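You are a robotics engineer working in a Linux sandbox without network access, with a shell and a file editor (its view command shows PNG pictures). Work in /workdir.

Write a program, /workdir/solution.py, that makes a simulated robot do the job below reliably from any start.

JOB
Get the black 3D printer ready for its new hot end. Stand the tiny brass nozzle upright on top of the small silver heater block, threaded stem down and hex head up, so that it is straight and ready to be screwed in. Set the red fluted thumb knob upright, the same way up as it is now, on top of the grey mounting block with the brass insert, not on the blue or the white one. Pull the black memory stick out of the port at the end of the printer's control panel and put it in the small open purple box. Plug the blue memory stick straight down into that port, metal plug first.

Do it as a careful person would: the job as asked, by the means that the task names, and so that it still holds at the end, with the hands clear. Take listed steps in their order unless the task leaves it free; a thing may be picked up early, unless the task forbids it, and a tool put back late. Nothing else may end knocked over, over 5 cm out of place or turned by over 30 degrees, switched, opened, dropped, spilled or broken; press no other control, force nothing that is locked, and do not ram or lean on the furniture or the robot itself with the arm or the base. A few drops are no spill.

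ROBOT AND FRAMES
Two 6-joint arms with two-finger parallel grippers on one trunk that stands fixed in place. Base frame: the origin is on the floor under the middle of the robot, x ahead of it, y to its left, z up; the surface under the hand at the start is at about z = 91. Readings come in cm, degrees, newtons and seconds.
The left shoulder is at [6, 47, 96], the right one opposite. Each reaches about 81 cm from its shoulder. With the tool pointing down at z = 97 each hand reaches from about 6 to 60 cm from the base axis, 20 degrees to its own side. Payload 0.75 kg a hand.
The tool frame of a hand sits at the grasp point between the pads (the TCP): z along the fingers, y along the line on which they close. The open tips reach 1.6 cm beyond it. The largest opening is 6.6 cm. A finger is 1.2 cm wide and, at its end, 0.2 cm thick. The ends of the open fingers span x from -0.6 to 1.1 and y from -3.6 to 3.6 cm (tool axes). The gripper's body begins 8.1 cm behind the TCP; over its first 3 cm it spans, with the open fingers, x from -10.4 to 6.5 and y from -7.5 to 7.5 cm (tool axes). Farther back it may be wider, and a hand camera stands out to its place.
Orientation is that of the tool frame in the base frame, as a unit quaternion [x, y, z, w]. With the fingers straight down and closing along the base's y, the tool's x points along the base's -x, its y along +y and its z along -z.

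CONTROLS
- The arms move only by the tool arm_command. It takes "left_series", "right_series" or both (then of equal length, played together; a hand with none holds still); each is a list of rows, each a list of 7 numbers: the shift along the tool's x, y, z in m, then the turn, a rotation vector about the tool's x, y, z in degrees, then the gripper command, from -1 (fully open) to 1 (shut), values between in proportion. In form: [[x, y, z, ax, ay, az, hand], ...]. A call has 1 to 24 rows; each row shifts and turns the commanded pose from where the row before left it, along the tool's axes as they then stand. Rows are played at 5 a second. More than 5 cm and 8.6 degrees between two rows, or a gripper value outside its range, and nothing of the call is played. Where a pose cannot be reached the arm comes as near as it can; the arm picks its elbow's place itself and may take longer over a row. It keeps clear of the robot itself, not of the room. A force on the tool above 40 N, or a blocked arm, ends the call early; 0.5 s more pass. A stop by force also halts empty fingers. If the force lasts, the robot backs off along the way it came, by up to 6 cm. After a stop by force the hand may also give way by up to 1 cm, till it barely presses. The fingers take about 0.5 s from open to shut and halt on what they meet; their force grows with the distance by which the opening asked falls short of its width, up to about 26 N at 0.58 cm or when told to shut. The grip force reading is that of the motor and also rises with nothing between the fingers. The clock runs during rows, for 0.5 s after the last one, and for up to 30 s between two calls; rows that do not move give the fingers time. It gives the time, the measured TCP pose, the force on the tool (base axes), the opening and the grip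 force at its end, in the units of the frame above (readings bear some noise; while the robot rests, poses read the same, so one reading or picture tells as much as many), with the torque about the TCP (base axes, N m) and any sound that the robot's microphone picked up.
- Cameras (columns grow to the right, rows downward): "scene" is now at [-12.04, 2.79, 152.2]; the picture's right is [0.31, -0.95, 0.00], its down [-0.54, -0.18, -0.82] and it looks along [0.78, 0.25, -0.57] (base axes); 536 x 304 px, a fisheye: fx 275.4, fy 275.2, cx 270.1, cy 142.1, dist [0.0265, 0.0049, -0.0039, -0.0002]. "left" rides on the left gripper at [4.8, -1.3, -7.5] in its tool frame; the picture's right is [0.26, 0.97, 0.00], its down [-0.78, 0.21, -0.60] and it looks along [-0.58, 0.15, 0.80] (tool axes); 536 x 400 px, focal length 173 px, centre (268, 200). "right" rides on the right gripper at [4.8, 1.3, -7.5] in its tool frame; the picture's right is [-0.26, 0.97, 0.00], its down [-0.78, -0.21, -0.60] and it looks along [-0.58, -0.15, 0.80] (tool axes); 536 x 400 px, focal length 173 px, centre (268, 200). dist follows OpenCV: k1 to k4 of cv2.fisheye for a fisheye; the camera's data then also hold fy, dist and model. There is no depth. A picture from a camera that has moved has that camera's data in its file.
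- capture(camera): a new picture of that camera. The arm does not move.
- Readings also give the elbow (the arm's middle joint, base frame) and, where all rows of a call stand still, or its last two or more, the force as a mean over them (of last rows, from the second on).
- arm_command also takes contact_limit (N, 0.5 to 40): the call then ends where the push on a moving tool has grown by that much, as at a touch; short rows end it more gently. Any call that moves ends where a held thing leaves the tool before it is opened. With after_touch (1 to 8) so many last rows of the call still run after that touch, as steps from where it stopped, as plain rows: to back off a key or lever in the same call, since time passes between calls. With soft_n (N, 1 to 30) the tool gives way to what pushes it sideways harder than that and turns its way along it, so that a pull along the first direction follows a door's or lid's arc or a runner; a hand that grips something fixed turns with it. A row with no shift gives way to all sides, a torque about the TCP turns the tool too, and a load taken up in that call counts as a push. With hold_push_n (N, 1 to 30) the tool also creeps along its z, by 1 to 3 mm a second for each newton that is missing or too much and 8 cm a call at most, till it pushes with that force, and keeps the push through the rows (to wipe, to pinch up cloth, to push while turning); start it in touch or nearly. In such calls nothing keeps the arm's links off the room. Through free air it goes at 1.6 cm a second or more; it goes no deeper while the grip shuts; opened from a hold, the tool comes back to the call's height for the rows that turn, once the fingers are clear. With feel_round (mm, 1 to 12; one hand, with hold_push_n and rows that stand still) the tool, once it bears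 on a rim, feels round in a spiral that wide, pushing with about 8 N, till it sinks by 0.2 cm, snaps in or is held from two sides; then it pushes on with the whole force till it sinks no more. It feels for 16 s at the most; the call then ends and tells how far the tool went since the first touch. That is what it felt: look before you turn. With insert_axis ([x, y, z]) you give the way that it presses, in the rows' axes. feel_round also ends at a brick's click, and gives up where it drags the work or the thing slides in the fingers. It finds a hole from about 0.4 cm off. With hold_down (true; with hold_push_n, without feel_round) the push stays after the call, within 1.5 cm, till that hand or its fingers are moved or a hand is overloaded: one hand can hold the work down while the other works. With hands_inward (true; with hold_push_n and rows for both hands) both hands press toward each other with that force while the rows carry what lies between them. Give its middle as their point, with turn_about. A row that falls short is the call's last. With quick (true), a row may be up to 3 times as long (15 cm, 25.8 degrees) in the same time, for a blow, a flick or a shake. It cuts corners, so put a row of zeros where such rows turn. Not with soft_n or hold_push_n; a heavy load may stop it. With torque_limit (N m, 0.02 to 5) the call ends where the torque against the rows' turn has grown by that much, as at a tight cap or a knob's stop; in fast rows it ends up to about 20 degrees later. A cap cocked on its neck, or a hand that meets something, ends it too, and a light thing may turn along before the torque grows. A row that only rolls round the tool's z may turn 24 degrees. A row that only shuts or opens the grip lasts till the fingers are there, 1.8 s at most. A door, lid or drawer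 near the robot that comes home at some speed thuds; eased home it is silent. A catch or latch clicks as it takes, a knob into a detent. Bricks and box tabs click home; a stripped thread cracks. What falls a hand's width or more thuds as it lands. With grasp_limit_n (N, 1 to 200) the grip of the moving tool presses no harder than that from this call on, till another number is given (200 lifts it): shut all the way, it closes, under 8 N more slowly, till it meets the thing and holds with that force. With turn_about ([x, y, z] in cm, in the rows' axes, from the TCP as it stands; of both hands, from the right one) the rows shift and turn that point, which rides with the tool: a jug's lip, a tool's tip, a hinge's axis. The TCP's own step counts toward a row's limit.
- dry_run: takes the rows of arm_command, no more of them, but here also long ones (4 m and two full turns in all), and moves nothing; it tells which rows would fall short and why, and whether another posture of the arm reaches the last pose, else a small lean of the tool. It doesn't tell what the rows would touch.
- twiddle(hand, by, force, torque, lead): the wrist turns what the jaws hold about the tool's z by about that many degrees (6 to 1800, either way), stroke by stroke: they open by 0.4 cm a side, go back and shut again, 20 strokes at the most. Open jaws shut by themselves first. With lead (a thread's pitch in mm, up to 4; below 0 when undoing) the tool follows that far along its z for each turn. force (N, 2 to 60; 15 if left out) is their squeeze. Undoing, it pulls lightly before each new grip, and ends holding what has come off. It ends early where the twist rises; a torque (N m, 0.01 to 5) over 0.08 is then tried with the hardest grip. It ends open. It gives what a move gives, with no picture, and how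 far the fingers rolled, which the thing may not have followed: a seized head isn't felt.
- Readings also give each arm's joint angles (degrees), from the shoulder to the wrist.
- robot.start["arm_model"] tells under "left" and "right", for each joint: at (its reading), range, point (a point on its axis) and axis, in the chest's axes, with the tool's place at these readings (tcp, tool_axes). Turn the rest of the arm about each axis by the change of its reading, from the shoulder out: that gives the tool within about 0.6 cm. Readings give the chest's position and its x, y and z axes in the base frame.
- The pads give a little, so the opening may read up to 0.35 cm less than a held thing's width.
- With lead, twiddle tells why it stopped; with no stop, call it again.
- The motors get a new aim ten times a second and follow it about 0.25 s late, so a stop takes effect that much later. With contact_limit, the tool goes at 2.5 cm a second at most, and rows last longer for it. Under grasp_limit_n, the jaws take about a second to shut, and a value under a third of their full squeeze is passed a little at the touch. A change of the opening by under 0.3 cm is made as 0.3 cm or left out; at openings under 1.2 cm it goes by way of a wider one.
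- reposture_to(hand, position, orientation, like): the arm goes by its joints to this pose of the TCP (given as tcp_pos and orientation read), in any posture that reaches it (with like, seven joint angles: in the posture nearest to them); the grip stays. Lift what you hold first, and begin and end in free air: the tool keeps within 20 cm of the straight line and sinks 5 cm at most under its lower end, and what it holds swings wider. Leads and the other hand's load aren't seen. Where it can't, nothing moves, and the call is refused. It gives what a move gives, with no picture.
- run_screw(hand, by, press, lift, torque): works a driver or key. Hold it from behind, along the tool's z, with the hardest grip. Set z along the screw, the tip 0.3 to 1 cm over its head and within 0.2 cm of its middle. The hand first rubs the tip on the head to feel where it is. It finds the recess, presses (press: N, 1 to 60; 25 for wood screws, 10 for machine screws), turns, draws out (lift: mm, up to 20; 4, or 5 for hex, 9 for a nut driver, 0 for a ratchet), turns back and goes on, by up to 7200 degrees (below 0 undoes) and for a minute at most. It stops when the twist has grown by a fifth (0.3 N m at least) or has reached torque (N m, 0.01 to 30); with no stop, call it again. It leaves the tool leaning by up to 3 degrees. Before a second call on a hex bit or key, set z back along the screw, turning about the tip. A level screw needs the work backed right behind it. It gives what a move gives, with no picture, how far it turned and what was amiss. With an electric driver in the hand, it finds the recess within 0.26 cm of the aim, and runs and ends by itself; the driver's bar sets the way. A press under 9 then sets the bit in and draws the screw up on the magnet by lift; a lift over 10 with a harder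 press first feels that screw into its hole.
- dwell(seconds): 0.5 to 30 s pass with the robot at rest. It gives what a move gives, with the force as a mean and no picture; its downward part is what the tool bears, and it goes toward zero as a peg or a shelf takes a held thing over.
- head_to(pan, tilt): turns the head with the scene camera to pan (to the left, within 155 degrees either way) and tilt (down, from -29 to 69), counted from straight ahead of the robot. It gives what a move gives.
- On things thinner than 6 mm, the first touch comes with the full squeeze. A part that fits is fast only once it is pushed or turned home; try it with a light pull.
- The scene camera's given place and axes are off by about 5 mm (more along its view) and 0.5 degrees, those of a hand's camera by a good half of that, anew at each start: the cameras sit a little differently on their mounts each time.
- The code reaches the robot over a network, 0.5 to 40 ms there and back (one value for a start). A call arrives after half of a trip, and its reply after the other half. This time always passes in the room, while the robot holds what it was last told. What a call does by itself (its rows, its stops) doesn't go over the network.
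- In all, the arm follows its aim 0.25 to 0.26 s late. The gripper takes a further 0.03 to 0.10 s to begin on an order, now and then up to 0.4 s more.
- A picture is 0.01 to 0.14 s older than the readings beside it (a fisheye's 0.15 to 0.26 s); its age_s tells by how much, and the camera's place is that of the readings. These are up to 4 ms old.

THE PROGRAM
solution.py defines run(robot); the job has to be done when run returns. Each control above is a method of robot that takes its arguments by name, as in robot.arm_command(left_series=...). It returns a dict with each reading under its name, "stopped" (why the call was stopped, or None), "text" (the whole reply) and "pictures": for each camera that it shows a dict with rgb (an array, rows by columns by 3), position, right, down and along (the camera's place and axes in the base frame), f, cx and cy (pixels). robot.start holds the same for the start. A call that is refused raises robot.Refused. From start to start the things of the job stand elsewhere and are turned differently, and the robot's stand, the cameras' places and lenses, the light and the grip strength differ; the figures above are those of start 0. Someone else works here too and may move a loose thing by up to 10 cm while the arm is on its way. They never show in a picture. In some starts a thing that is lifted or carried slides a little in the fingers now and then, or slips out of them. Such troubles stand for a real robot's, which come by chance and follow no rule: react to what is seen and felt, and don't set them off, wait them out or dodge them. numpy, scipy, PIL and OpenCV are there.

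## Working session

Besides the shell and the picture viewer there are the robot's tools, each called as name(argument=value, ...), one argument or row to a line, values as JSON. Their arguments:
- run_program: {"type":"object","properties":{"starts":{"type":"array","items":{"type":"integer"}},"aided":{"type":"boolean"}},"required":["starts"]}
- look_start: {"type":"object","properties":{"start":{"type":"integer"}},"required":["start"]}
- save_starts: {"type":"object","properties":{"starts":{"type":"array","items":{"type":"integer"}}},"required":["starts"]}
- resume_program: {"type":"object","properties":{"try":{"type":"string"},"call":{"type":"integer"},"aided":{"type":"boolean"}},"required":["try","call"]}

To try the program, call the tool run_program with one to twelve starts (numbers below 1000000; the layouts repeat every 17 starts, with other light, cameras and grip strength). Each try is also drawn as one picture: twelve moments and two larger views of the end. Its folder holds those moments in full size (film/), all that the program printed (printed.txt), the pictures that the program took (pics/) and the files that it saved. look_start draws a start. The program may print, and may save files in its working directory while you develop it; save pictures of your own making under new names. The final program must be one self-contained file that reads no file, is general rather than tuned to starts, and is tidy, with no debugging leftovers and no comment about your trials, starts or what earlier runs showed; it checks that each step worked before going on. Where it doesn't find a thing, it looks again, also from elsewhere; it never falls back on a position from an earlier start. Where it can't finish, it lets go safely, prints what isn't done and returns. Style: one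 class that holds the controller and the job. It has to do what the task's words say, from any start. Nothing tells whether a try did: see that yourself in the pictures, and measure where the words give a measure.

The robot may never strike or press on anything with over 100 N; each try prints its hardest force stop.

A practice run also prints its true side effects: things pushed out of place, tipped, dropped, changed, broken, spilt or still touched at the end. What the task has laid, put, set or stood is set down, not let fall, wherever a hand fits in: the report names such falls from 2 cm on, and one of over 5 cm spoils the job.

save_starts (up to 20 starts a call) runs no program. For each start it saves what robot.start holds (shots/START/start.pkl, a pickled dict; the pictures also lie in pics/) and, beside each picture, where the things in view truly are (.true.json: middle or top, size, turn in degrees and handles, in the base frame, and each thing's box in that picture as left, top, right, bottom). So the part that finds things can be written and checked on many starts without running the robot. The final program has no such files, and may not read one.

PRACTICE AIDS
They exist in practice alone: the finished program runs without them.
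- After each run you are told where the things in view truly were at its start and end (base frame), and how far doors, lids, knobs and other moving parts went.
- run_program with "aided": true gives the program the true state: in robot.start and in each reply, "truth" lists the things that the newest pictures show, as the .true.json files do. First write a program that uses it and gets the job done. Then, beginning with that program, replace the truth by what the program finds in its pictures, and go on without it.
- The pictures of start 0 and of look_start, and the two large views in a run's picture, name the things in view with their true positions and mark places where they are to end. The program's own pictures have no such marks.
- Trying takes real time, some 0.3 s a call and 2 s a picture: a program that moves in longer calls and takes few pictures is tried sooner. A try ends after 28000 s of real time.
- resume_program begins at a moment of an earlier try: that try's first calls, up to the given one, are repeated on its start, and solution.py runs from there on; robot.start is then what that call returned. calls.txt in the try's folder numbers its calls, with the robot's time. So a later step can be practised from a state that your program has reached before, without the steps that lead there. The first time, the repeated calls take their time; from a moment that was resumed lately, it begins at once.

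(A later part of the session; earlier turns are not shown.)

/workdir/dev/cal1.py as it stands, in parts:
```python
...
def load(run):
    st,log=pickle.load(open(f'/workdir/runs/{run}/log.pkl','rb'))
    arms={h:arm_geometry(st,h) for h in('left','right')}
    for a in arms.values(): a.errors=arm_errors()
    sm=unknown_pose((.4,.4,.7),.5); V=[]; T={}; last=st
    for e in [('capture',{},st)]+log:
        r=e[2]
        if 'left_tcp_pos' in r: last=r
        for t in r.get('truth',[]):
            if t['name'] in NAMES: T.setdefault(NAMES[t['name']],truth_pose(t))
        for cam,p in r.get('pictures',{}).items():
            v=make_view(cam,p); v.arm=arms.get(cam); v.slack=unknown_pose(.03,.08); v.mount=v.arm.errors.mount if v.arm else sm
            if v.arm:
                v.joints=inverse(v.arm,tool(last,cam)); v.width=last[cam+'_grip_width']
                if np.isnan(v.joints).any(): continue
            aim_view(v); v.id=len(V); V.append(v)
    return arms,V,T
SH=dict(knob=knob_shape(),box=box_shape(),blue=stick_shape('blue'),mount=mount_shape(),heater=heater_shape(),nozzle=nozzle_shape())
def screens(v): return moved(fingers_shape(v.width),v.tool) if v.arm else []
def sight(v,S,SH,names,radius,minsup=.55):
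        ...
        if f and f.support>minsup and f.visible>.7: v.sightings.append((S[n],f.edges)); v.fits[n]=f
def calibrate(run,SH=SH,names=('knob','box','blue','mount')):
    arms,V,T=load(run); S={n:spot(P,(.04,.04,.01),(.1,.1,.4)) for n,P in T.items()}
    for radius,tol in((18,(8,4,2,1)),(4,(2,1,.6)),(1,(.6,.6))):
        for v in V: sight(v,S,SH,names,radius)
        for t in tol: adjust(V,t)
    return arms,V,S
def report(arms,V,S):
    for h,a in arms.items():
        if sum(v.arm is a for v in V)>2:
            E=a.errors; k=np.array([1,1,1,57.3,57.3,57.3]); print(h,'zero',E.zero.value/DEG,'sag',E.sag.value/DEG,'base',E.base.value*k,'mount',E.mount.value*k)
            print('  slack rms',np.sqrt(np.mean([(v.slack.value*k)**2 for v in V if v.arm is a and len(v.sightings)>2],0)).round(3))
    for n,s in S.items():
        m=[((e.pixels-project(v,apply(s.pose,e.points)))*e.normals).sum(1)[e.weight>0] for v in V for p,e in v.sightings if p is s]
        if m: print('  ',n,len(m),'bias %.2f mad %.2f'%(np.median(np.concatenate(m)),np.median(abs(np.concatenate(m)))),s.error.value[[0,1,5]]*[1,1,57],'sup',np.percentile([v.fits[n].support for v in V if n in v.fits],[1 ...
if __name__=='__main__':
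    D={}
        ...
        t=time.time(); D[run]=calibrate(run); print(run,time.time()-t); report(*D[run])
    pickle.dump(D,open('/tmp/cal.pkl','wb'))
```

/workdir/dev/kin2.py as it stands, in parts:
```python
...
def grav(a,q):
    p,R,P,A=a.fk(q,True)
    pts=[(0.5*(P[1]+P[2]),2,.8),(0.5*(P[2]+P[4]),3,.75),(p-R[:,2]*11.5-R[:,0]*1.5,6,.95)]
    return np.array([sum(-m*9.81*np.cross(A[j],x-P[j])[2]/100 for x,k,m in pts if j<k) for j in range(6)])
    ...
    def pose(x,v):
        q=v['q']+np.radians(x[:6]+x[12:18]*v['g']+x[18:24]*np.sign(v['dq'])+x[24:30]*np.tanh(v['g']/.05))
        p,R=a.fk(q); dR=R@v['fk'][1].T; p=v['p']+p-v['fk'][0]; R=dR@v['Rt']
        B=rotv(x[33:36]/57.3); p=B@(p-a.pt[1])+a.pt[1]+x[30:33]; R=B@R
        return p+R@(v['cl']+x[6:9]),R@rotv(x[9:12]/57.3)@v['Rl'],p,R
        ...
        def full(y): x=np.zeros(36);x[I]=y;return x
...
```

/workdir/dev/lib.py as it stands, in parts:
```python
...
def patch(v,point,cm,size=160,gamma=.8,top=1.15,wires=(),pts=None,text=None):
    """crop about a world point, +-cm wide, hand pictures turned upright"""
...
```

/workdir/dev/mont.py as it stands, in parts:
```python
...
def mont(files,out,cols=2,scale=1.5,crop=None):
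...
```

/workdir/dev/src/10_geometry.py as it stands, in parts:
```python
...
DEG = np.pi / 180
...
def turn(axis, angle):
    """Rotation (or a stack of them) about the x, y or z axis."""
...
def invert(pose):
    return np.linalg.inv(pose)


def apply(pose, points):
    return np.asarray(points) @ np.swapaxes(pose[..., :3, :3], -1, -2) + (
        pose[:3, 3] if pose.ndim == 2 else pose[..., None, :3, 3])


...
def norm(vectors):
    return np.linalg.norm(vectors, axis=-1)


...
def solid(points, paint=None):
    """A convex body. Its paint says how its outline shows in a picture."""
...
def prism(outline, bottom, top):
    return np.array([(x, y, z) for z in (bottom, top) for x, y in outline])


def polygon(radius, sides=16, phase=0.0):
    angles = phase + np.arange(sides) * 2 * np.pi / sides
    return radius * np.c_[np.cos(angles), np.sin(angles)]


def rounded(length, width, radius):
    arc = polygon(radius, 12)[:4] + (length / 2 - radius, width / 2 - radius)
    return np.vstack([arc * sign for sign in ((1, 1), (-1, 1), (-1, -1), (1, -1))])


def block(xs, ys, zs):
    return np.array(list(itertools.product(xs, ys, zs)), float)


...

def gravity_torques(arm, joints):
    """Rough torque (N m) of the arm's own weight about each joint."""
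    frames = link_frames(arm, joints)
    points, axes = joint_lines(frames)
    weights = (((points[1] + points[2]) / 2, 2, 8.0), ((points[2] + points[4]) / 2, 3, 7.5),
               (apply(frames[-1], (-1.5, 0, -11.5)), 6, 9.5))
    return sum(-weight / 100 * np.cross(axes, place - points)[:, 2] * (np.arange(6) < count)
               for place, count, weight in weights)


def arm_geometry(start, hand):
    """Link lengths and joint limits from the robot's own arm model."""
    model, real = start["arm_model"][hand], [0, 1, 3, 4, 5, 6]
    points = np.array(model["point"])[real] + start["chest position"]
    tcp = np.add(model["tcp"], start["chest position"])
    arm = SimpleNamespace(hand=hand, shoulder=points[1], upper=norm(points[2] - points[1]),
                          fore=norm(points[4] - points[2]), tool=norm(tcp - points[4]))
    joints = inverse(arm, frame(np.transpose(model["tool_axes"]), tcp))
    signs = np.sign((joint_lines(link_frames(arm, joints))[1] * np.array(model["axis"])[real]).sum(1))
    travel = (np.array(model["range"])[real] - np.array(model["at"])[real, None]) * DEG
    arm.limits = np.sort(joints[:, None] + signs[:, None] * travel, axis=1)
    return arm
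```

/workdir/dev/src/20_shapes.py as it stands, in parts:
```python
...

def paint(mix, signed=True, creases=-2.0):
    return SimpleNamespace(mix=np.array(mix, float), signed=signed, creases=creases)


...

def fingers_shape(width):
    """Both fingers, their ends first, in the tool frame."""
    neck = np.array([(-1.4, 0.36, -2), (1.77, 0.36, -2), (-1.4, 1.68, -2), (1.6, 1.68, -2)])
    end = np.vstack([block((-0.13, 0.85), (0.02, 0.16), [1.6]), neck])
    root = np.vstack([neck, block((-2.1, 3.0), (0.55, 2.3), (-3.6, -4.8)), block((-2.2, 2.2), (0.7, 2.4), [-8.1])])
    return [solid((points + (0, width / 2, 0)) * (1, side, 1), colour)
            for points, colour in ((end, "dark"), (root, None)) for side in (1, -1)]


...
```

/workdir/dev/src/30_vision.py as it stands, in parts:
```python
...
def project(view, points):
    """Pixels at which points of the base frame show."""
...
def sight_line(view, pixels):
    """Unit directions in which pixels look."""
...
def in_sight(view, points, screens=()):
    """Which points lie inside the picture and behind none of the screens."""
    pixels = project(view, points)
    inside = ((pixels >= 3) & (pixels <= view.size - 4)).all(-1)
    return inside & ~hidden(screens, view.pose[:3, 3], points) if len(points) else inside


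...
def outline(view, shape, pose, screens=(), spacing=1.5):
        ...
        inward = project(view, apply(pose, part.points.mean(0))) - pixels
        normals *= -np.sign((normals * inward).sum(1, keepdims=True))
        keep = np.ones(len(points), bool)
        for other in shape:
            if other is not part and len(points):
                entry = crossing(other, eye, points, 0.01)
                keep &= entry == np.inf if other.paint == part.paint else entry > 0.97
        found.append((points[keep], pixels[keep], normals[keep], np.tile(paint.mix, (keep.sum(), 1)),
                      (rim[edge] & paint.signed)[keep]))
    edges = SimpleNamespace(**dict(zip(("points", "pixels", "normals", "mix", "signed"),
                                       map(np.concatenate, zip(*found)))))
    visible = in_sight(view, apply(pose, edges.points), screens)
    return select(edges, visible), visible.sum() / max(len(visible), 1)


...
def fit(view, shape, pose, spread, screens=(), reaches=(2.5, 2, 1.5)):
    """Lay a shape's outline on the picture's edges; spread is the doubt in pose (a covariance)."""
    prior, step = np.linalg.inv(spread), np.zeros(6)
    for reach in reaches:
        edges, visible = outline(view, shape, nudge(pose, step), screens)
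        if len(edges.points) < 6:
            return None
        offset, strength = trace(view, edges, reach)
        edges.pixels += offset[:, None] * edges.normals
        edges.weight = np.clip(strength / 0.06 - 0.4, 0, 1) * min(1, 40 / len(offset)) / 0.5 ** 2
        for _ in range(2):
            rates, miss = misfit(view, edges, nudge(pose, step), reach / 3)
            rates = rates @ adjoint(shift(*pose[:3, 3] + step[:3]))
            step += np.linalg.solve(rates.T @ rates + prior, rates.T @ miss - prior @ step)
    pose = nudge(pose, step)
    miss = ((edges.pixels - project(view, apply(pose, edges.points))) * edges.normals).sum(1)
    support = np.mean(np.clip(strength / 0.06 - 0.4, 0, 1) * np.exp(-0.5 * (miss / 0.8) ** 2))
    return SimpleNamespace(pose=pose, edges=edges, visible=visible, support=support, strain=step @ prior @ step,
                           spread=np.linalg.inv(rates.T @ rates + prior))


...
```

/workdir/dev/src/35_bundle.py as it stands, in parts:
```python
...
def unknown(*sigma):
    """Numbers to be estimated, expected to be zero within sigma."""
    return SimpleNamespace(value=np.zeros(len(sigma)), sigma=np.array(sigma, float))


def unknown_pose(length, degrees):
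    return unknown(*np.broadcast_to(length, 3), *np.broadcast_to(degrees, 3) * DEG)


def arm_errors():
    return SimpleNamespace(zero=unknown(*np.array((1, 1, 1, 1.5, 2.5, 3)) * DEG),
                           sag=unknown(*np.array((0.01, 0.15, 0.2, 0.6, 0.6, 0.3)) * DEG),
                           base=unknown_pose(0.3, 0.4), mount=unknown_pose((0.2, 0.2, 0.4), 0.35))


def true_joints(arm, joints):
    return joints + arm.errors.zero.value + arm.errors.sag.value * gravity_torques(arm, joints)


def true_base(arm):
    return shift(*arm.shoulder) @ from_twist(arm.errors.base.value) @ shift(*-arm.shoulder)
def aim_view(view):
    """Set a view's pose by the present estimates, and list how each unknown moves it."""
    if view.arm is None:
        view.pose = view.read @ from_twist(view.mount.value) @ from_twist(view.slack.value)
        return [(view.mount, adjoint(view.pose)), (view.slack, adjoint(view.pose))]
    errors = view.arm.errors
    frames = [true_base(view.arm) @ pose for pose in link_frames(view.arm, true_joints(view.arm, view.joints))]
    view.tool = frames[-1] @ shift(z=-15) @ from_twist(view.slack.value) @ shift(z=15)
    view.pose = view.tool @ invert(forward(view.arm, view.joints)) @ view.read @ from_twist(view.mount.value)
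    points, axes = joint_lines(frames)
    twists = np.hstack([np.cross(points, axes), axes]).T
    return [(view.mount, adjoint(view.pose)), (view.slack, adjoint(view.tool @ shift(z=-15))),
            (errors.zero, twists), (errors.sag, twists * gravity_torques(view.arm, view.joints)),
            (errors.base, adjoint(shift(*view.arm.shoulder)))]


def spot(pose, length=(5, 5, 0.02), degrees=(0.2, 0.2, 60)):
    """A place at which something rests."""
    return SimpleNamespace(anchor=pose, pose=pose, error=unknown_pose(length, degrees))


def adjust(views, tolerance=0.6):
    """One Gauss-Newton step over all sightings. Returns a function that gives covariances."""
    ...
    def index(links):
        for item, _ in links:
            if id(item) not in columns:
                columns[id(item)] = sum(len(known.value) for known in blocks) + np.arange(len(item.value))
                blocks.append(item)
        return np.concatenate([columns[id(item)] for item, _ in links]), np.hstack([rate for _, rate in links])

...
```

View /workdir/v/m.png

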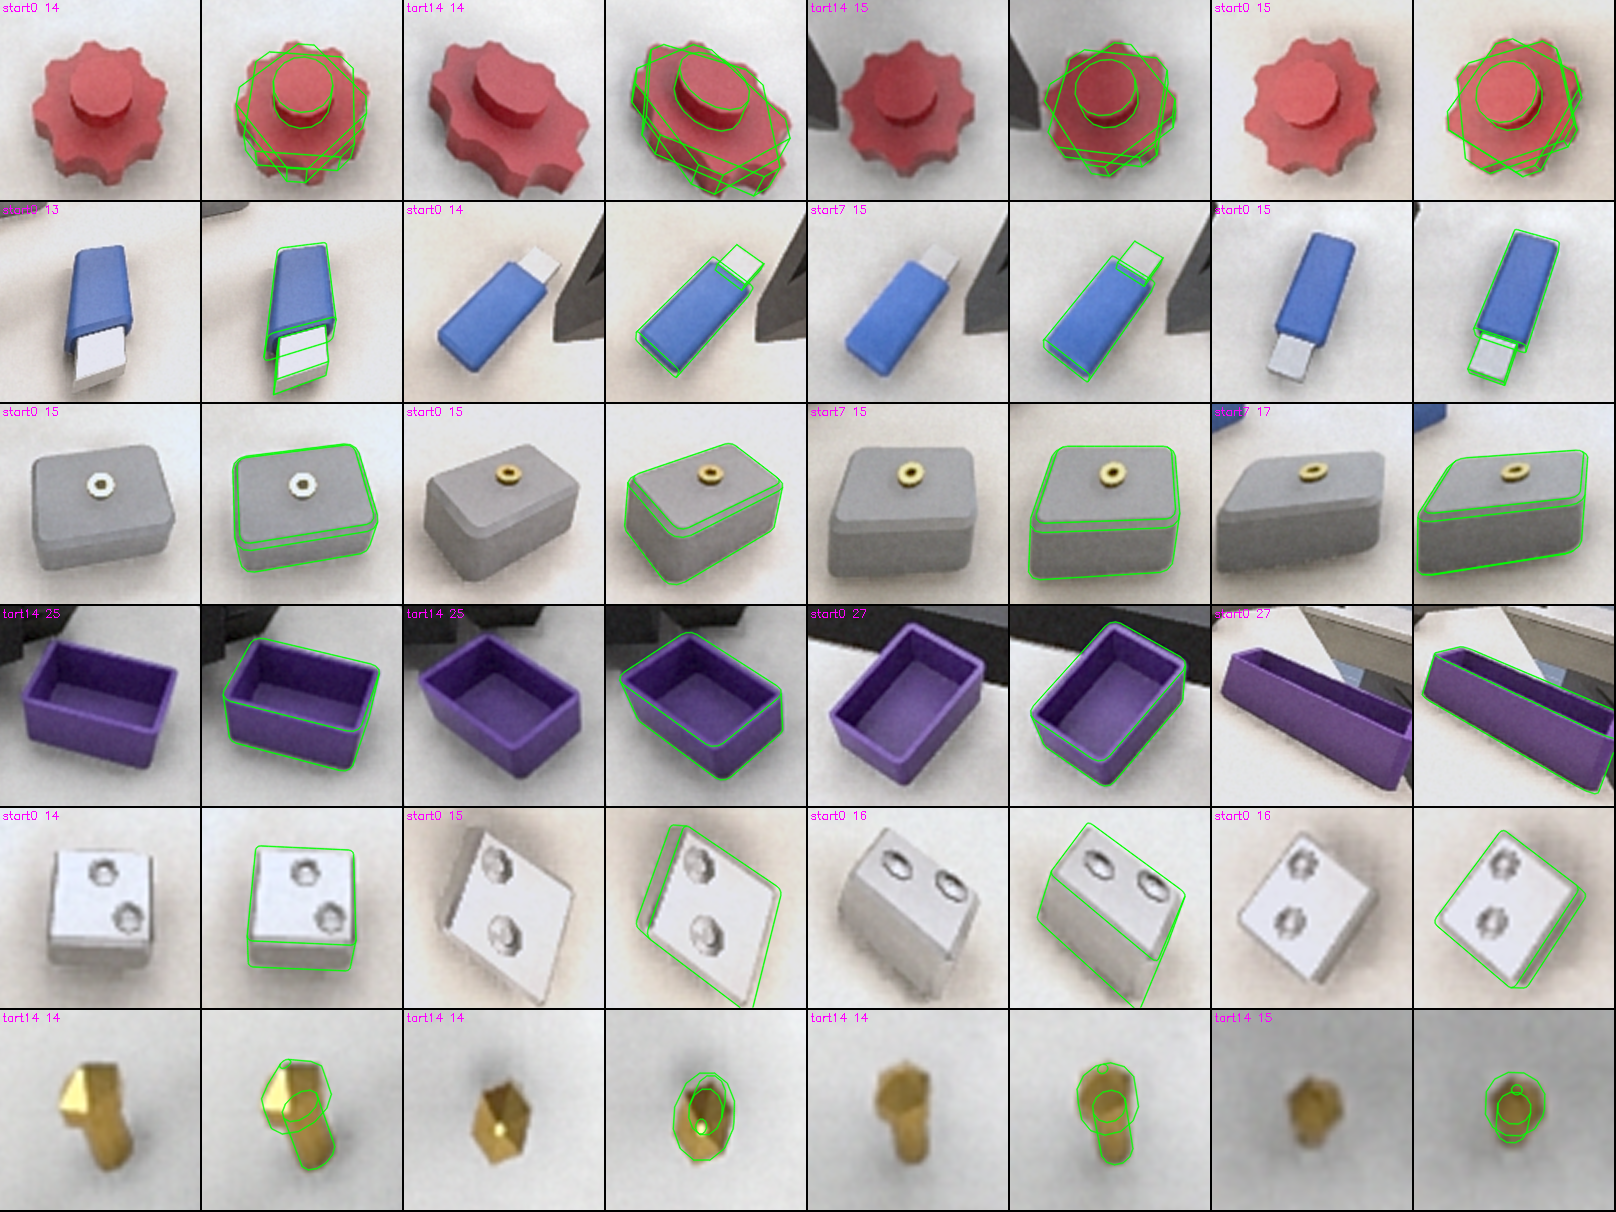

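```bash
cd /workdir; cat > dev/shp.py <<'E'
exec(open('/workdir/dev/cal1.py').read().split("if __name__")[0])
def pillow(length,width,high,radius,top,bottom,z0=0):
    return np.vstack([prism(rounded(length,width,radius),z0+bottom,z0+high-top),prism(rounded(length-2*top,width-2*top,max(radius-top,.02)),z0+high,z0+high)[:16],prism(rounded(length-2*bottom,width-2*bottom,max(radius-bottom,.02)),z0,z0)[:16]])
def knob(p):
    tip,lobe,disc,boss,top=p
    sq=[(tip*a-lobe*s*b,tip*b+lobe*s*a) for a,b in polygon(1,4) for s in(1,-1)]; pl=prism(sq,0,disc)
    return [(pl,'red'),(apply(turn('z',np.pi/4),pl),'red'),(prism(polygon(boss),disc,top),'red')]
def stick(p):
    w,t,lo,hi,b,off=p
    return [(np.vstack([block((-w/2,w/2),(off-t/2+b,off+t/2-b),(lo+b,hi-b)),block((b-w/2,w/2-b),(off-t/2,off+t/2),(lo+b,hi-b)),block((b-w/2,w/2-b),(off-t/2+b,off+t/2-b),(lo,hi))]),'blue'),(block((-.6,.6),(-.225,.225),(0,lo)),None)]
def mount(p): return [(pillow(*p),'dark')]
def box(p): return [(prism(rounded(p[0],p[1],p[3]),0,p[2]),'purple')]
def nozzle(p):
    stem,low,high,head,tip,top=p
    return [(prism(polygon(stem,12),0,low),'brass'),(np.vstack([prism(polygon(head,6),low,high),prism(polygon(tip,6),top,top)[:6]]),'brass')]
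def heater(p): return [(prism(rounded(p[0],p[1],.05),0,p[2]),'faint')]
F=dict(knob=(knob,[1.93,.27,1,.85,2]),blue=(stick,[1.7,.8,1.25,5.15,.15,0]),mount=(mount,[4.4,3.2,1.9,.45,.15,.1]),box=(box,[7.2,5.2,2.6,.6]),nozzle=(nozzle,[.27,1.1,1.5,.47,.08,2.]))
PR={n:np.array(F[n][1],float) for n in F}
def mk(n): return [solid(*x) for x in F[n][0](PR[n])]
D=pickle.load(open('/tmp/cal.pkl','rb'))
for arms,V,S in D.values():
    S['knob'].error.sigma[5]=1
    if 'nozzle' in S: S['nozzle'].error.sigma[5]=.02
for it in range(6):
    for n in F: SH[n]=mk(n)
    for arms,V,S in D.values():
        for v in V: sight(v,S,SH,list(F),1)
        adjust(V);adjust(V)
    for n in F:
        A=[];B=[];W=[]
        P0=[x[0] for x in F[n][0](PR[n])]; dP=[[(y[0]-x)/1e-3 for x,y in zip(P0,F[n][0](PR[n]+e*1e-3))] for e in np.eye(len(PR[n]))]
        ea=np.concatenate([P0[k][p.ends[:,0]] for k,p in enumerate(SH[n])]);eb=np.concatenate([P0[k][p.ends[:,1]] for k,p in enumerate(SH[n])])
        da=np.array([np.concatenate([d[k][p.ends[:,0]] for k,p in enumerate(SH[n])]) for d in dP]);db=np.array([np.concatenate([d[k][p.ends[:,1]] for k,p in enumerate(SH[n])]) for d in dP])
        for arms,V,S in D.values():
            for v in V:
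                if n not in v.fits or v.arm is None: continue
                e=v.fits[n].edges; P=S[n].pose
                t=np.clip(((e.points[:,None]-ea)*(eb-ea)).sum(2)/((eb-ea)**2).sum(1),0,1); k=norm(ea+t[...,None]*(eb-ea)-e.points[:,None]).argmin(1); t=t[np.arange(len(k)),k]
                u=project(v,apply(P,e.points)); m=((e.pixels-u)*e.normals).sum(1)
                J=np.array([((project(v,apply(P,e.points+1e-3*(da[i][k]*(1-t[:,None])+db[i][k]*t[:,None])))-u)*e.normals).sum(1)/1e-3 for i in range(len(dP))]+[np.ones(len(m))]).T
                A.append(J);B.append(m);W.append(e.weight/(1+(m/.6)**2))
        A,B,W=map(np.concatenate,(A,B,W)); d=np.linalg.solve(A.T@(A*W[:,None])+np.eye(A.shape[1])*100,A.T@(W*B)); PR[n]+=d[:-1]
        if it==5: print(n,PR[n],'bias %.2f'%d[-1],'mad %.2f'%np.median(abs(B-d[-1])))
for x in D.values(): report(*x)
pickle.dump(D,open('/tmp/cal2.pkl','wb'))
E
python3 dev/shp.py
```

```text
knob [2.   0.17 1.12 0.9  1.96] bias -0.28 mad 0.15
blue [1.78 0.91 1.19 5.22 0.19 0.01] bias -0.58 mad 0.18
mount [4.41 3.21 1.96 0.52 0.22 0.11] bias -0.12 mad 0.10
box [7.22 5.18 2.55 0.49] bias -0.29 mad 0.19
nozzle [0.29 1.14 1.55 0.46 0.18 1.87] bias -0.19 mad 0.18
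left zero [-0.14  0.56 -0.09  0.86 -1.33 -3.27] sag [ 0.   -0.    0.01  0.    0.04  0.  ] base [-0.54 -0.13  0.08  0.09 -0.49 -0.02] mount [ 0.11 -0.05 -0.32  0.52  0.04 -0.12]
  slack rms [0.01 0.01 0.01 0.02 0.03 0.03]
   nozzle 27 bias -0.12 mad 0.29 [ 0.   -0.01  1.46] sup [0.79 0.86]
   knob 29 bias -0.21 mad 0.22 [-0.   -0.01 14.79] sup [0.93 0.96]
   mount 31 bias -0.11 mad 0.13 [ 0.02  0.04 -0.39] sup [0.92 0.98]
   box 11 bias -0.34 mad 0.37 [-0.04 -0.04 -0.19] sup [0.81 0.9 ]
   blue 31 bias -0.59 mad 0.59 [0.03 0.03 0.06] sup [0.6  0.75]
left zero [ 0.18  0.13  0.46 -0.69 -2.31  2.51] sag [ 0.    0.01 -0.01 -0.01  0.05  0.  ] base [-0.5   0.06  0.1  -0.04 -0.37  0.03] mount [ 0.07  0.01 -0.4  -0.15 -0.15  0.25]
  slack rms [0.01 0.01 0.01 0.02 0.02 0.02]
   knob 23 bias -0.35 mad 0.35 [-0.01  0.03 14.23] sup [0.88 0.91]
   mount 32 bias -0.15 mad 0.17 [ 0.03  0.01 -0.27] sup [0.84 0.96]
   box 6 bias -0.48 mad 0.51 [-0.03 -0.05 -0.05] sup [0.7  0.85]
   blue 30 bias -0.60 mad 0.60 [0.03 0.   0.02] sup [0.6  0.74]
   nozzle 35 bias -0.25 mad 0.27 [-0.01  0.    0.06] sup [0.88 0.92]
right zero [ 0.08  0.37 -0.03 -0.19 -0.06 -3.33] sag [ 0.   -0.   -0.04  0.07  0.07 -0.  ] base [-0.08 -0.07 -0.14  0.18 -0.2   0.01] mount [-0.11 -0.03 -0.47 -0.   -0.13  0.41]
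  slack rms [0.01 0.01 0.01 0.02 0.02 0.03]
   nozzle 24 bias -0.30 mad 0.31 [-0.03  0.01  0.21] sup [0.84 0.89]
   knob 17 bias -0.36 mad 0.36 [-0.02 -0.01 14.56] sup [0.88 0.93]
   mount 21 bias -0.14 mad 0.15 [ 0.03  0.01 -0.12] sup [0.95 0.98]
   box 14 bias -0.35 mad 0.35 [ 0.01 -0.06 -0.36] sup [0.68 0.9 ]
   blue 30 bias -0.77 mad 0.77 [0.02 0.04 0.08] sup [0.57 0.66]
left zero [-0.07 -0.01  0.1   0.7  -1.06 -3.17] sag [ 0.    0.02 -0.04 -0.13 -0.01  0.  ] base [-0.42 -0.17  0.13  0.32 -0.09 -0.01] mount [ 0.08 -0.11 -0.35  0.3   0.07 -0.14]
  slack rms [0.01 0.01 0.01 0.03 0.02 0.03]
   nozzle 4 bias -0.19 mad 0.29 [-0.01 -0.   -0.13] sup [0.87 0.89]
   knob 5 bias -0.21 mad 0.22 [-0.   -0.01 14.83] sup [0.95 0.95]
   mount 7 bias -0.14 mad 0.15 [ 0.    0.03 -0.3 ] sup [0.93 0.97]
   box 3 bias -0.30 mad 0.30 [-0.01 -0.02 -0.05] sup [0.91 0.92]
   blue 6 bias -0.69 mad 0.69 [0.03 0.01 0.11] sup [0.7  0.76]
```

```bash
cd /workdir; python3 - <<'E'
import re
p='dev/src/20_shapes.py'
s=open(p).read()
a=s.index('def paint('); b=s.index('def fingers_shape')
s=s[:a]+'''def paint(mix, inset=0.0, signed=True, creases=-2.0):
    """The colour mix that is higher on a thing than around it, and how far inside (px) its edge shows."""
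    return SimpleNamespace(mix=np.array(mix, float), inset=inset, signed=signed, creases=creases)


PAINTS = {
    "red": paint((1, -0.7, -0.5), 0.28),
    "blue": paint((-1, 0, 0.9), 0.58),
    "purple": paint((0, -1.2, 0.9), 0.3),
    "brass": paint((0.6, 0.4, -1.1), 0.2),
    "orange": paint((1, 0, -1)),
    "green": paint((-1, 1.5, -0.5)),
    "cyan": paint((-1, 0, 1)),
    "dark": paint((-0.33, -0.33, -0.33), 0.12),
    "light": paint((0.33, 0.33, 0.33)),
    "faint": paint((1, 1, 1), signed=False, creases=0.5),
}

BENCH = 91.0


def knob_shape():
    plate = prism([(2 * a - 0.17 * s * b, 2 * b + 0.17 * s * a) for a, b in polygon(1, 4) for s in (1, -1)], 0, 1.12)
    return [solid(plate, "red"), solid(apply(turn("z", np.pi / 4), plate), "red"),
            solid(prism(polygon(0.9), 1.12, 1.96), "red")]


def nozzle_shape():
    head = np.vstack([prism(polygon(0.46, 6), 1.14, 1.55), prism(polygon(0.18, 6), 1.55, 1.87)])
    return [solid(prism(polygon(0.29, 12), 0, 1.14), "brass"), solid(head, "brass")]


def stick_shape(colour):
    """Upright, with the end of its plug at the origin."""
    half = np.array((0.89, 0.45, 2.0))
    body = np.vstack([block(*np.outer(half - 0.19 * (1 - axis), (-1, 1))) for axis in (X, Y, Z)])
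    return [solid(body + 3.2 * Z, colour), solid(block((-0.6, 0.6), (-0.225, 0.225), (0, 1.2)))]


def heater_shape():
    return [solid(block((-1, 1), (-1, 1), (0, 1.0)), "faint")]


def mount_shape():
    return [solid(np.vstack([prism(rounded(4.2, 3.0, 0.41), 0, 1), prism(rounded(4.41, 3.21, 0.52), 0.11, 1.74),
                             prism(rounded(3.97, 2.77, 0.3), 1, 1.96)]), "dark")]


def box_shape():
    return [solid(prism(rounded(7.22, 5.18, 0.49), 0, 2.56), "purple")]


'''+s[b:]
open(p,'w').write(s)
p='dev/src/30_vision.py'
s=open(p).read()
s=s.replace('''                      (rim[edge] & paint.signed)[keep]))''','''                      (rim[edge] & paint.signed)[keep], np.full(keep.sum(), paint.inset)))''')
s=s.replace('"mix", "signed"),','"mix", "signed", "inset"),')
s=s.replace("edges.pixels += offset[:, None] * edges.normals","edges.pixels += (offset + edges.inset)[:, None] * edges.normals")
open(p,'w').write(s)
p='dev/src/35_bundle.py'
s=open(p).read()
s=s.replace('''                           sag=unknown(*np.array((0.01, 0.15, 0.2, 0.6, 0.6, 0.3)) * DEG),
''','').replace("unknown_pose(0.3, 0.4)","unknown_pose((0.4, 0.3, 0.2), 0.3)")
s=s.replace('''def true_joints(arm, joints):
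    return joints + arm.errors.zero.value + arm.errors.sag.value * gravity_torques(arm, joints)


''','').replace("true_joints(view.arm, view.joints)","view.joints + errors.zero.value")
s=s.replace('''            (errors.zero, twists), (errors.sag, twists * gravity_torques(view.arm, view.joints)),
            (errors.base,''','''            (errors.zero, twists), (errors.base,''')
open(p,'w').write(s)
p='dev/src/10_geometry.py'
s=open(p).read()
a=s.index('def gravity_torques'); b=s.index('def arm_geometry')
open('dev/grav.py','w').write(s[a:b])
s=s[:a]+s[b:]
open(p,'w').write(s)
s=open('dev/cal1.py').read().replace("'sag',E.sag.value/DEG,","").replace("unknown_pose(.03,.08)","unknown_pose(.02,.05)").replace("S={n:spot(P,(.04,.04,.01),(.1,.1,.4)) for n,P in T.items()}","S={n:spot(P@turn('z',14.6*DEG*(n=='knob')),(.04,.04,.01),(.1,.1,.4)) for n,P in T.items()}").replace("names=('knob','box','blue','mount')","names=('knob','box','blue','mount','nozzle')")
open('dev/cal1.py','w').write(s)
E
python3 dev/cal1.py | grep -A1 zero
cat > dev/prn.py <<'E'
exec(open('/workdir/dev/cal1.py').read().split("if __name__")[0])
D=pickle.load(open('/tmp/cal.pkl','rb'))
def pviews(pt,n=8,mind=0):
    C=[]
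    for run,(arms,V,S) in D.items():
        P=S['printer'].pose; c=apply(P,pt)
        for v in V:
            if len(v.sightings)>2 and in_sight(v,c+block((-2,2),(-2,2),(-2,2)),screens(v)).all() and (c-v.pose[:3,3])@v.pose[:3,2]>3: C.append((norm(c-v.pose[:3,3]),run,v,P,c))
    C.sort(key=lambda x:x[0]); return C
E
cat > /tmp/a.py <<'E'
exec(open('/workdir/dev/prn.py').read())
C=pviews((0,0,4.))
for d,run,v,P,c in C[:24]: print(run,v.id,v.camera,round(d),apply(invert(P),v.pose[:3,3]).round(0))
mont([patch(v,c,9,400,gamma=.5,text=f'{run[-6:]} {v.id}') for d,run,v,P,c in C[:12]],'v/m.png',4,1)
E
python3 /tmp/a.py
```

```text
left zero [-0.14  0.48  0.01  0.86 -1.3  -3.23] base [-0.53 -0.17 -0.    0.05 -0.5  -0.01] mount [ 0.1  -0.05 -0.31  0.51  0.07 -0.13]
  slack rms [0.01 0.01 0.01 0.02 0.02 0.02]
--
left zero [ 0.2   0.34  0.35 -0.69 -2.26  2.58] base [-0.52  0.06  0.07 -0.13 -0.43  0.02] mount [ 0.06 -0.   -0.4  -0.17 -0.1   0.2 ]
  slack rms [0.01 0.01 0.01 0.02 0.02 0.01]
--
right zero [ 0.06  0.34 -0.22 -0.19 -0.   -3.28] base [-0.09 -0.04 -0.17  0.11 -0.18  0.01] mount [-0.11 -0.02 -0.48 -0.01 -0.09  0.37]
  slack rms [0.01 0.01 0.01 0.02 0.02 0.02]
--
left zero [-0.05  0.1  -0.13  0.75 -0.99 -3.19] base [-0.45 -0.21  0.    0.32 -0.12 -0.  ] mount [ 0.09 -0.11 -0.35  0.29 -0.02 -0.16]
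  slack rms [0.01 0.01 0.01 0.02 0.02 0.02]
004_start0 13 left 25 [-14.  17.  17.]
004_start14 44 right 26 [ 5. 22. 17.]
004_start0 24 left 27 [-7. 23. 16.]
004_start7 24 left 27 [-7. 23. 16.]
004_start14 43 right 27 [ 0. 18. 24.]
004_start0 44 left 28 [-0. 18. 25.]
004_start14 46 right 29 [-8. 24. 18.]
004_start14 41 right 30 [-5. 22. 24.]
004_start14 45 right 31 [-7. 26. 19.]
004_start14 1 right 35 [-21.   2.  32.]
004_start7 22 left 36 [-16.  30.  15.]
004_start7 16 left 41 [-22.  31.  18.]
004_start0 5 left 45 [-5. 43. 16.]
004_start0 17 left 45 [-17.  40.  15.]
004_start7 17 left 45 [-17.  40.  15.]
004_start7 5 left 45 [-5. 43. 16.]
002_start0 11 scene 81 [-58.  10.  59.]
004_start0 3 scene 81 [-58.  10.  60.]
002_start0 0 scene 82 [-58.  13.  61.]
004_start0 0 scene 82 [-58.  13.  61.]
004_start7 3 scene 82 [-59.  10.  60.]
004_start7 0 scene 82 [-61.  11.  58.]
004_start14 0 scene 86 [-58.  27.  61.]
004_start14 3 scene 86 [-58.  30.  60.]
```

View /workdir/v/m.png

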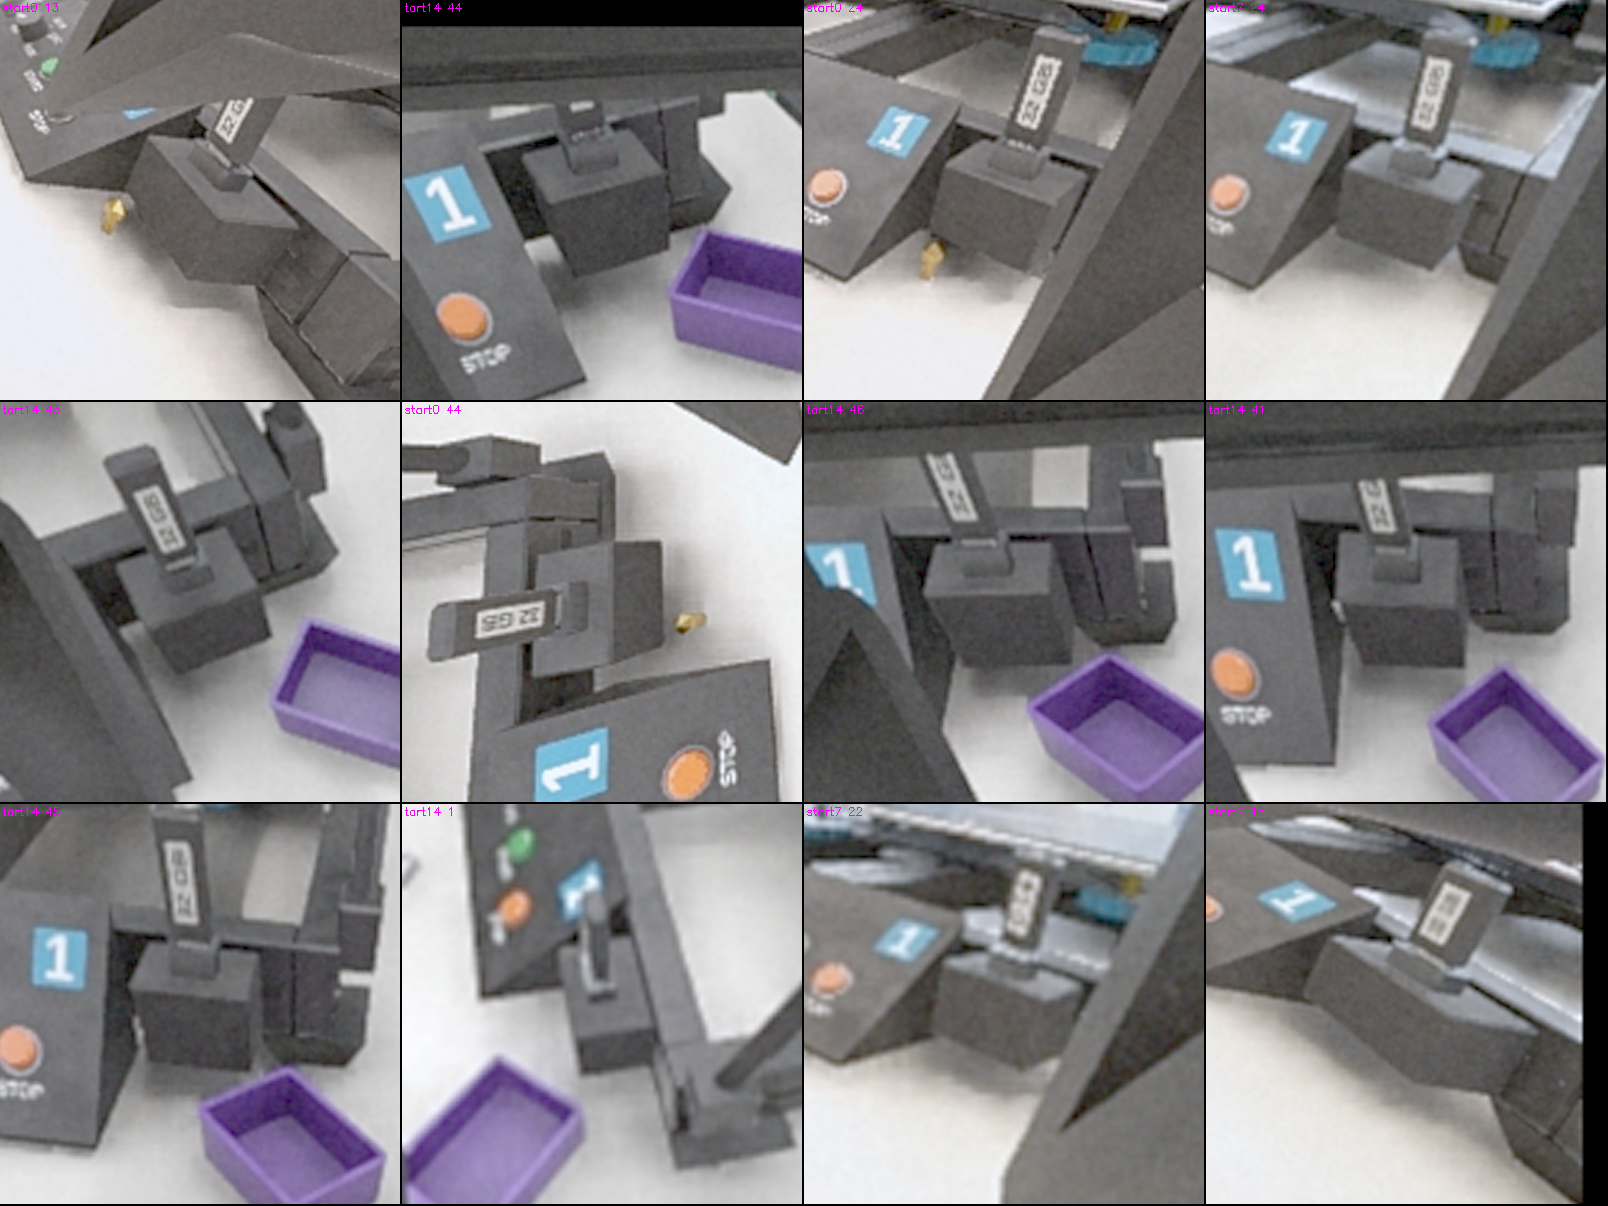

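```bash
cd /workdir; cat >> dev/prn.py <<'E'
def tri(C,cm,size,cols,pts):
    A=np.zeros((3,3));b=np.zeros(3);R=[]
    for x,y in pts:
        d,run,v,P,c=C[int(y//(size+2))*cols+int(x//(size+2))]; x%=size+2;y%=size+2
        if v.camera!='scene' and v.pose[2,1]>0: x,y=size-1-x,size-1-y
        u=project(v,c); r=cm*norm(project(v,c+v.pose[:3,0]*.1)-u)/.1; k=size/2/r
        px=(np.array([x,y])+.5)/k+u-r+.5-.5
        w=sight_line(v,px)@P[:3,:3]; e=apply(invert(P),v.pose[:3,3]); M=np.eye(3)-np.outer(w,w); A+=M;b+=M@e;R.append((M,e))
    p=np.linalg.solve(A,b); return p,np.array([norm(M@(p-e)) for M,e in R])
E
cat > /tmp/a.py <<'E'
exec(open('/workdir/dev/prn.py').read())
C=pviews((0,0,4.))
for n,p in dict(
 top_px_py=[(547,185),(937,172),(1343,179),(143,596),(925,589),(131,987),(612,661),(133,139)],
 top_mx_py=[(666,166),(1058,194),(1462,199),(258,560),(1062,591),(252,993),(613,543),(240,222)],
 top_mx_my=[(636,131),(1083,172),(1482,177),(233,530),(1048,540),(258,953),(295,229)],
 bot_px_py=[(575,277),(930,233),(1343,238),(179,672),(964,666),(145,1067),(662,643),(132,213)],
 bot_mx_py=[(668,249),(1026,268),(1432,268),(271,636),(1072,660),(251,1070),(661,541),(186,280)],
 panel_low=[(586,380),(842,276),(1253,288),(191,776),(96,1146),(770,660),(27,179),(1335,764),(480,997)],
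 panel_top=[(962,104),(1355,103),(110,905),(1295,505),(884,510),(1378,906)],
 stop=[(464,318),(827,186),(1228,193),(688,773),(1233,672),(17,1048),(514,908),(833,978)],
 lab_top_mx=[(468,166),(931,118),(1325,122),(86,929),(865,541),(1272,531),(536,743)],
 lab_bot_mx=[(492,222),(905,157),(1308,160),(83,990),(1285,601),(606,729)],
 lab_bot_px=[(432,242),(868,142),(1267,150),(32,986),(1227,597),(605,793)],
 lab_top_px=[(896,106),(1286,113),(35,927),(1217,528)],
 stick_top=[(1062,34),(1453,35),(130,452),(432,632)],
 ).items():
    x,r=tri(C,9,400,4,p); print(n,x,r)
C=pviews((10,-12,10.))
for d,run,v,P,c in C[:24]: print(run,v.id,v.camera,round(d),apply(invert(P),v.pose[:3,3]).round(0))
E
python3 /tmp/a.py
```

```text
top_px_py [2.34 1.64 5.4 ] [0.44 0.48 0.52 1.19 0.12 0.09 0.03 0.67]
top_mx_py [-2.65  1.18  5.42] [0.19 0.38 0.09 0.65 0.42 0.05 0.49 0.2 ]
top_mx_my [-2.52 -1.39  5.53] [0.09 0.2  0.17 0.12 0.18 0.1  0.17]
bot_px_py [2.44 0.92 1.4 ] [0.22 0.21 0.25 0.07 0.34 0.37 0.07 0.66]
bot_mx_py [-2.4   1.42  2.03] [0.1  0.14 0.06 0.03 0.1  0.09 0.07 0.1 ]
panel_low [4.1  5.82 0.52] [0.12 0.21 0.04 0.07 0.09 0.14 0.01 0.1  0.12]
panel_top [ 3.67 -1.32  6.85] [0.02 0.19 0.03 0.09 0.09 0.1 ]
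stop [7.48 3.29 3.15] [0.08 0.03 0.02 0.02 0.06 0.04 0.03 0.11]
lab_top_mx [ 4.78 -0.81  6.03] [0.15 0.01 0.16 0.06 0.07 0.07 0.1 ]
lab_bot_mx [4.85 0.85 4.65] [0.09 0.02 0.14 0.13 0.1  0.13]
lab_bot_px [7.26 0.61 4.45] [0.03 0.16 0.1  0.14 0.1  0.06]
lab_top_px [ 7.11 -1.09  5.83] [0.2  0.15 0.07 0.02]
stick_top [-0.01 -0.24 10.53] [0.1  0.   0.06 0.05]
004_start0 24 left 39 [-7. 23. 16.]
004_start7 24 left 40 [-7. 23. 16.]
004_start14 1 right 40 [-21.   2.  32.]
004_start7 32 left 48 [ 4. 35. 11.]
004_start0 22 left 49 [-16.  29.  14.]
004_start7 22 left 50 [-16.  30.  15.]
004_start0 20 left 52 [-9. 36.  9.]
004_start7 20 left 52 [-9. 37.  9.]
004_start0 5 left 57 [-5. 43. 16.]
004_start7 5 left 57 [-5. 43. 16.]
004_start0 17 left 59 [-17.  40.  15.]
004_start7 17 left 59 [-17.  40.  15.]
002_start0 11 scene 87 [-58.  10.  59.]
004_start0 3 scene 87 [-58.  10.  60.]
004_start7 3 scene 88 [-59.  10.  60.]
002_start0 0 scene 88 [-58.  13.  61.]
004_start0 0 scene 88 [-58.  13.  61.]
004_start7 0 scene 89 [-61.  11.  58.]
004_start14 0 scene 94 [-58.  27.  61.]
004_start14 3 scene 94 [-58.  30.  60.]
```

```bash
cd /workdir; cat > /tmp/a.py <<'E'
exec(open('/workdir/dev/prn.py').read())
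C=pviews((10,-12,10.))
sel=[x for x in C if (x[1],x[2].id) in(('004_start14',1),('004_start7',22),('004_start0',5),('002_start0',11),('004_start14',3),('004_start7',32))]
sel=[(d,r,v,P,apply(P,(14,-20,16))) for d,r,v,P,c in sel]
pickle.dump(sel,open('/tmp/sel.pkl','wb'))
mont([patch(v,c,42,620,gamma=.55,text=f'{run[-6:]} {v.id}') for d,run,v,P,c in sel],'v/m.png',3,1)
E
python3 /tmp/a.py
```

```text
(no output)
```

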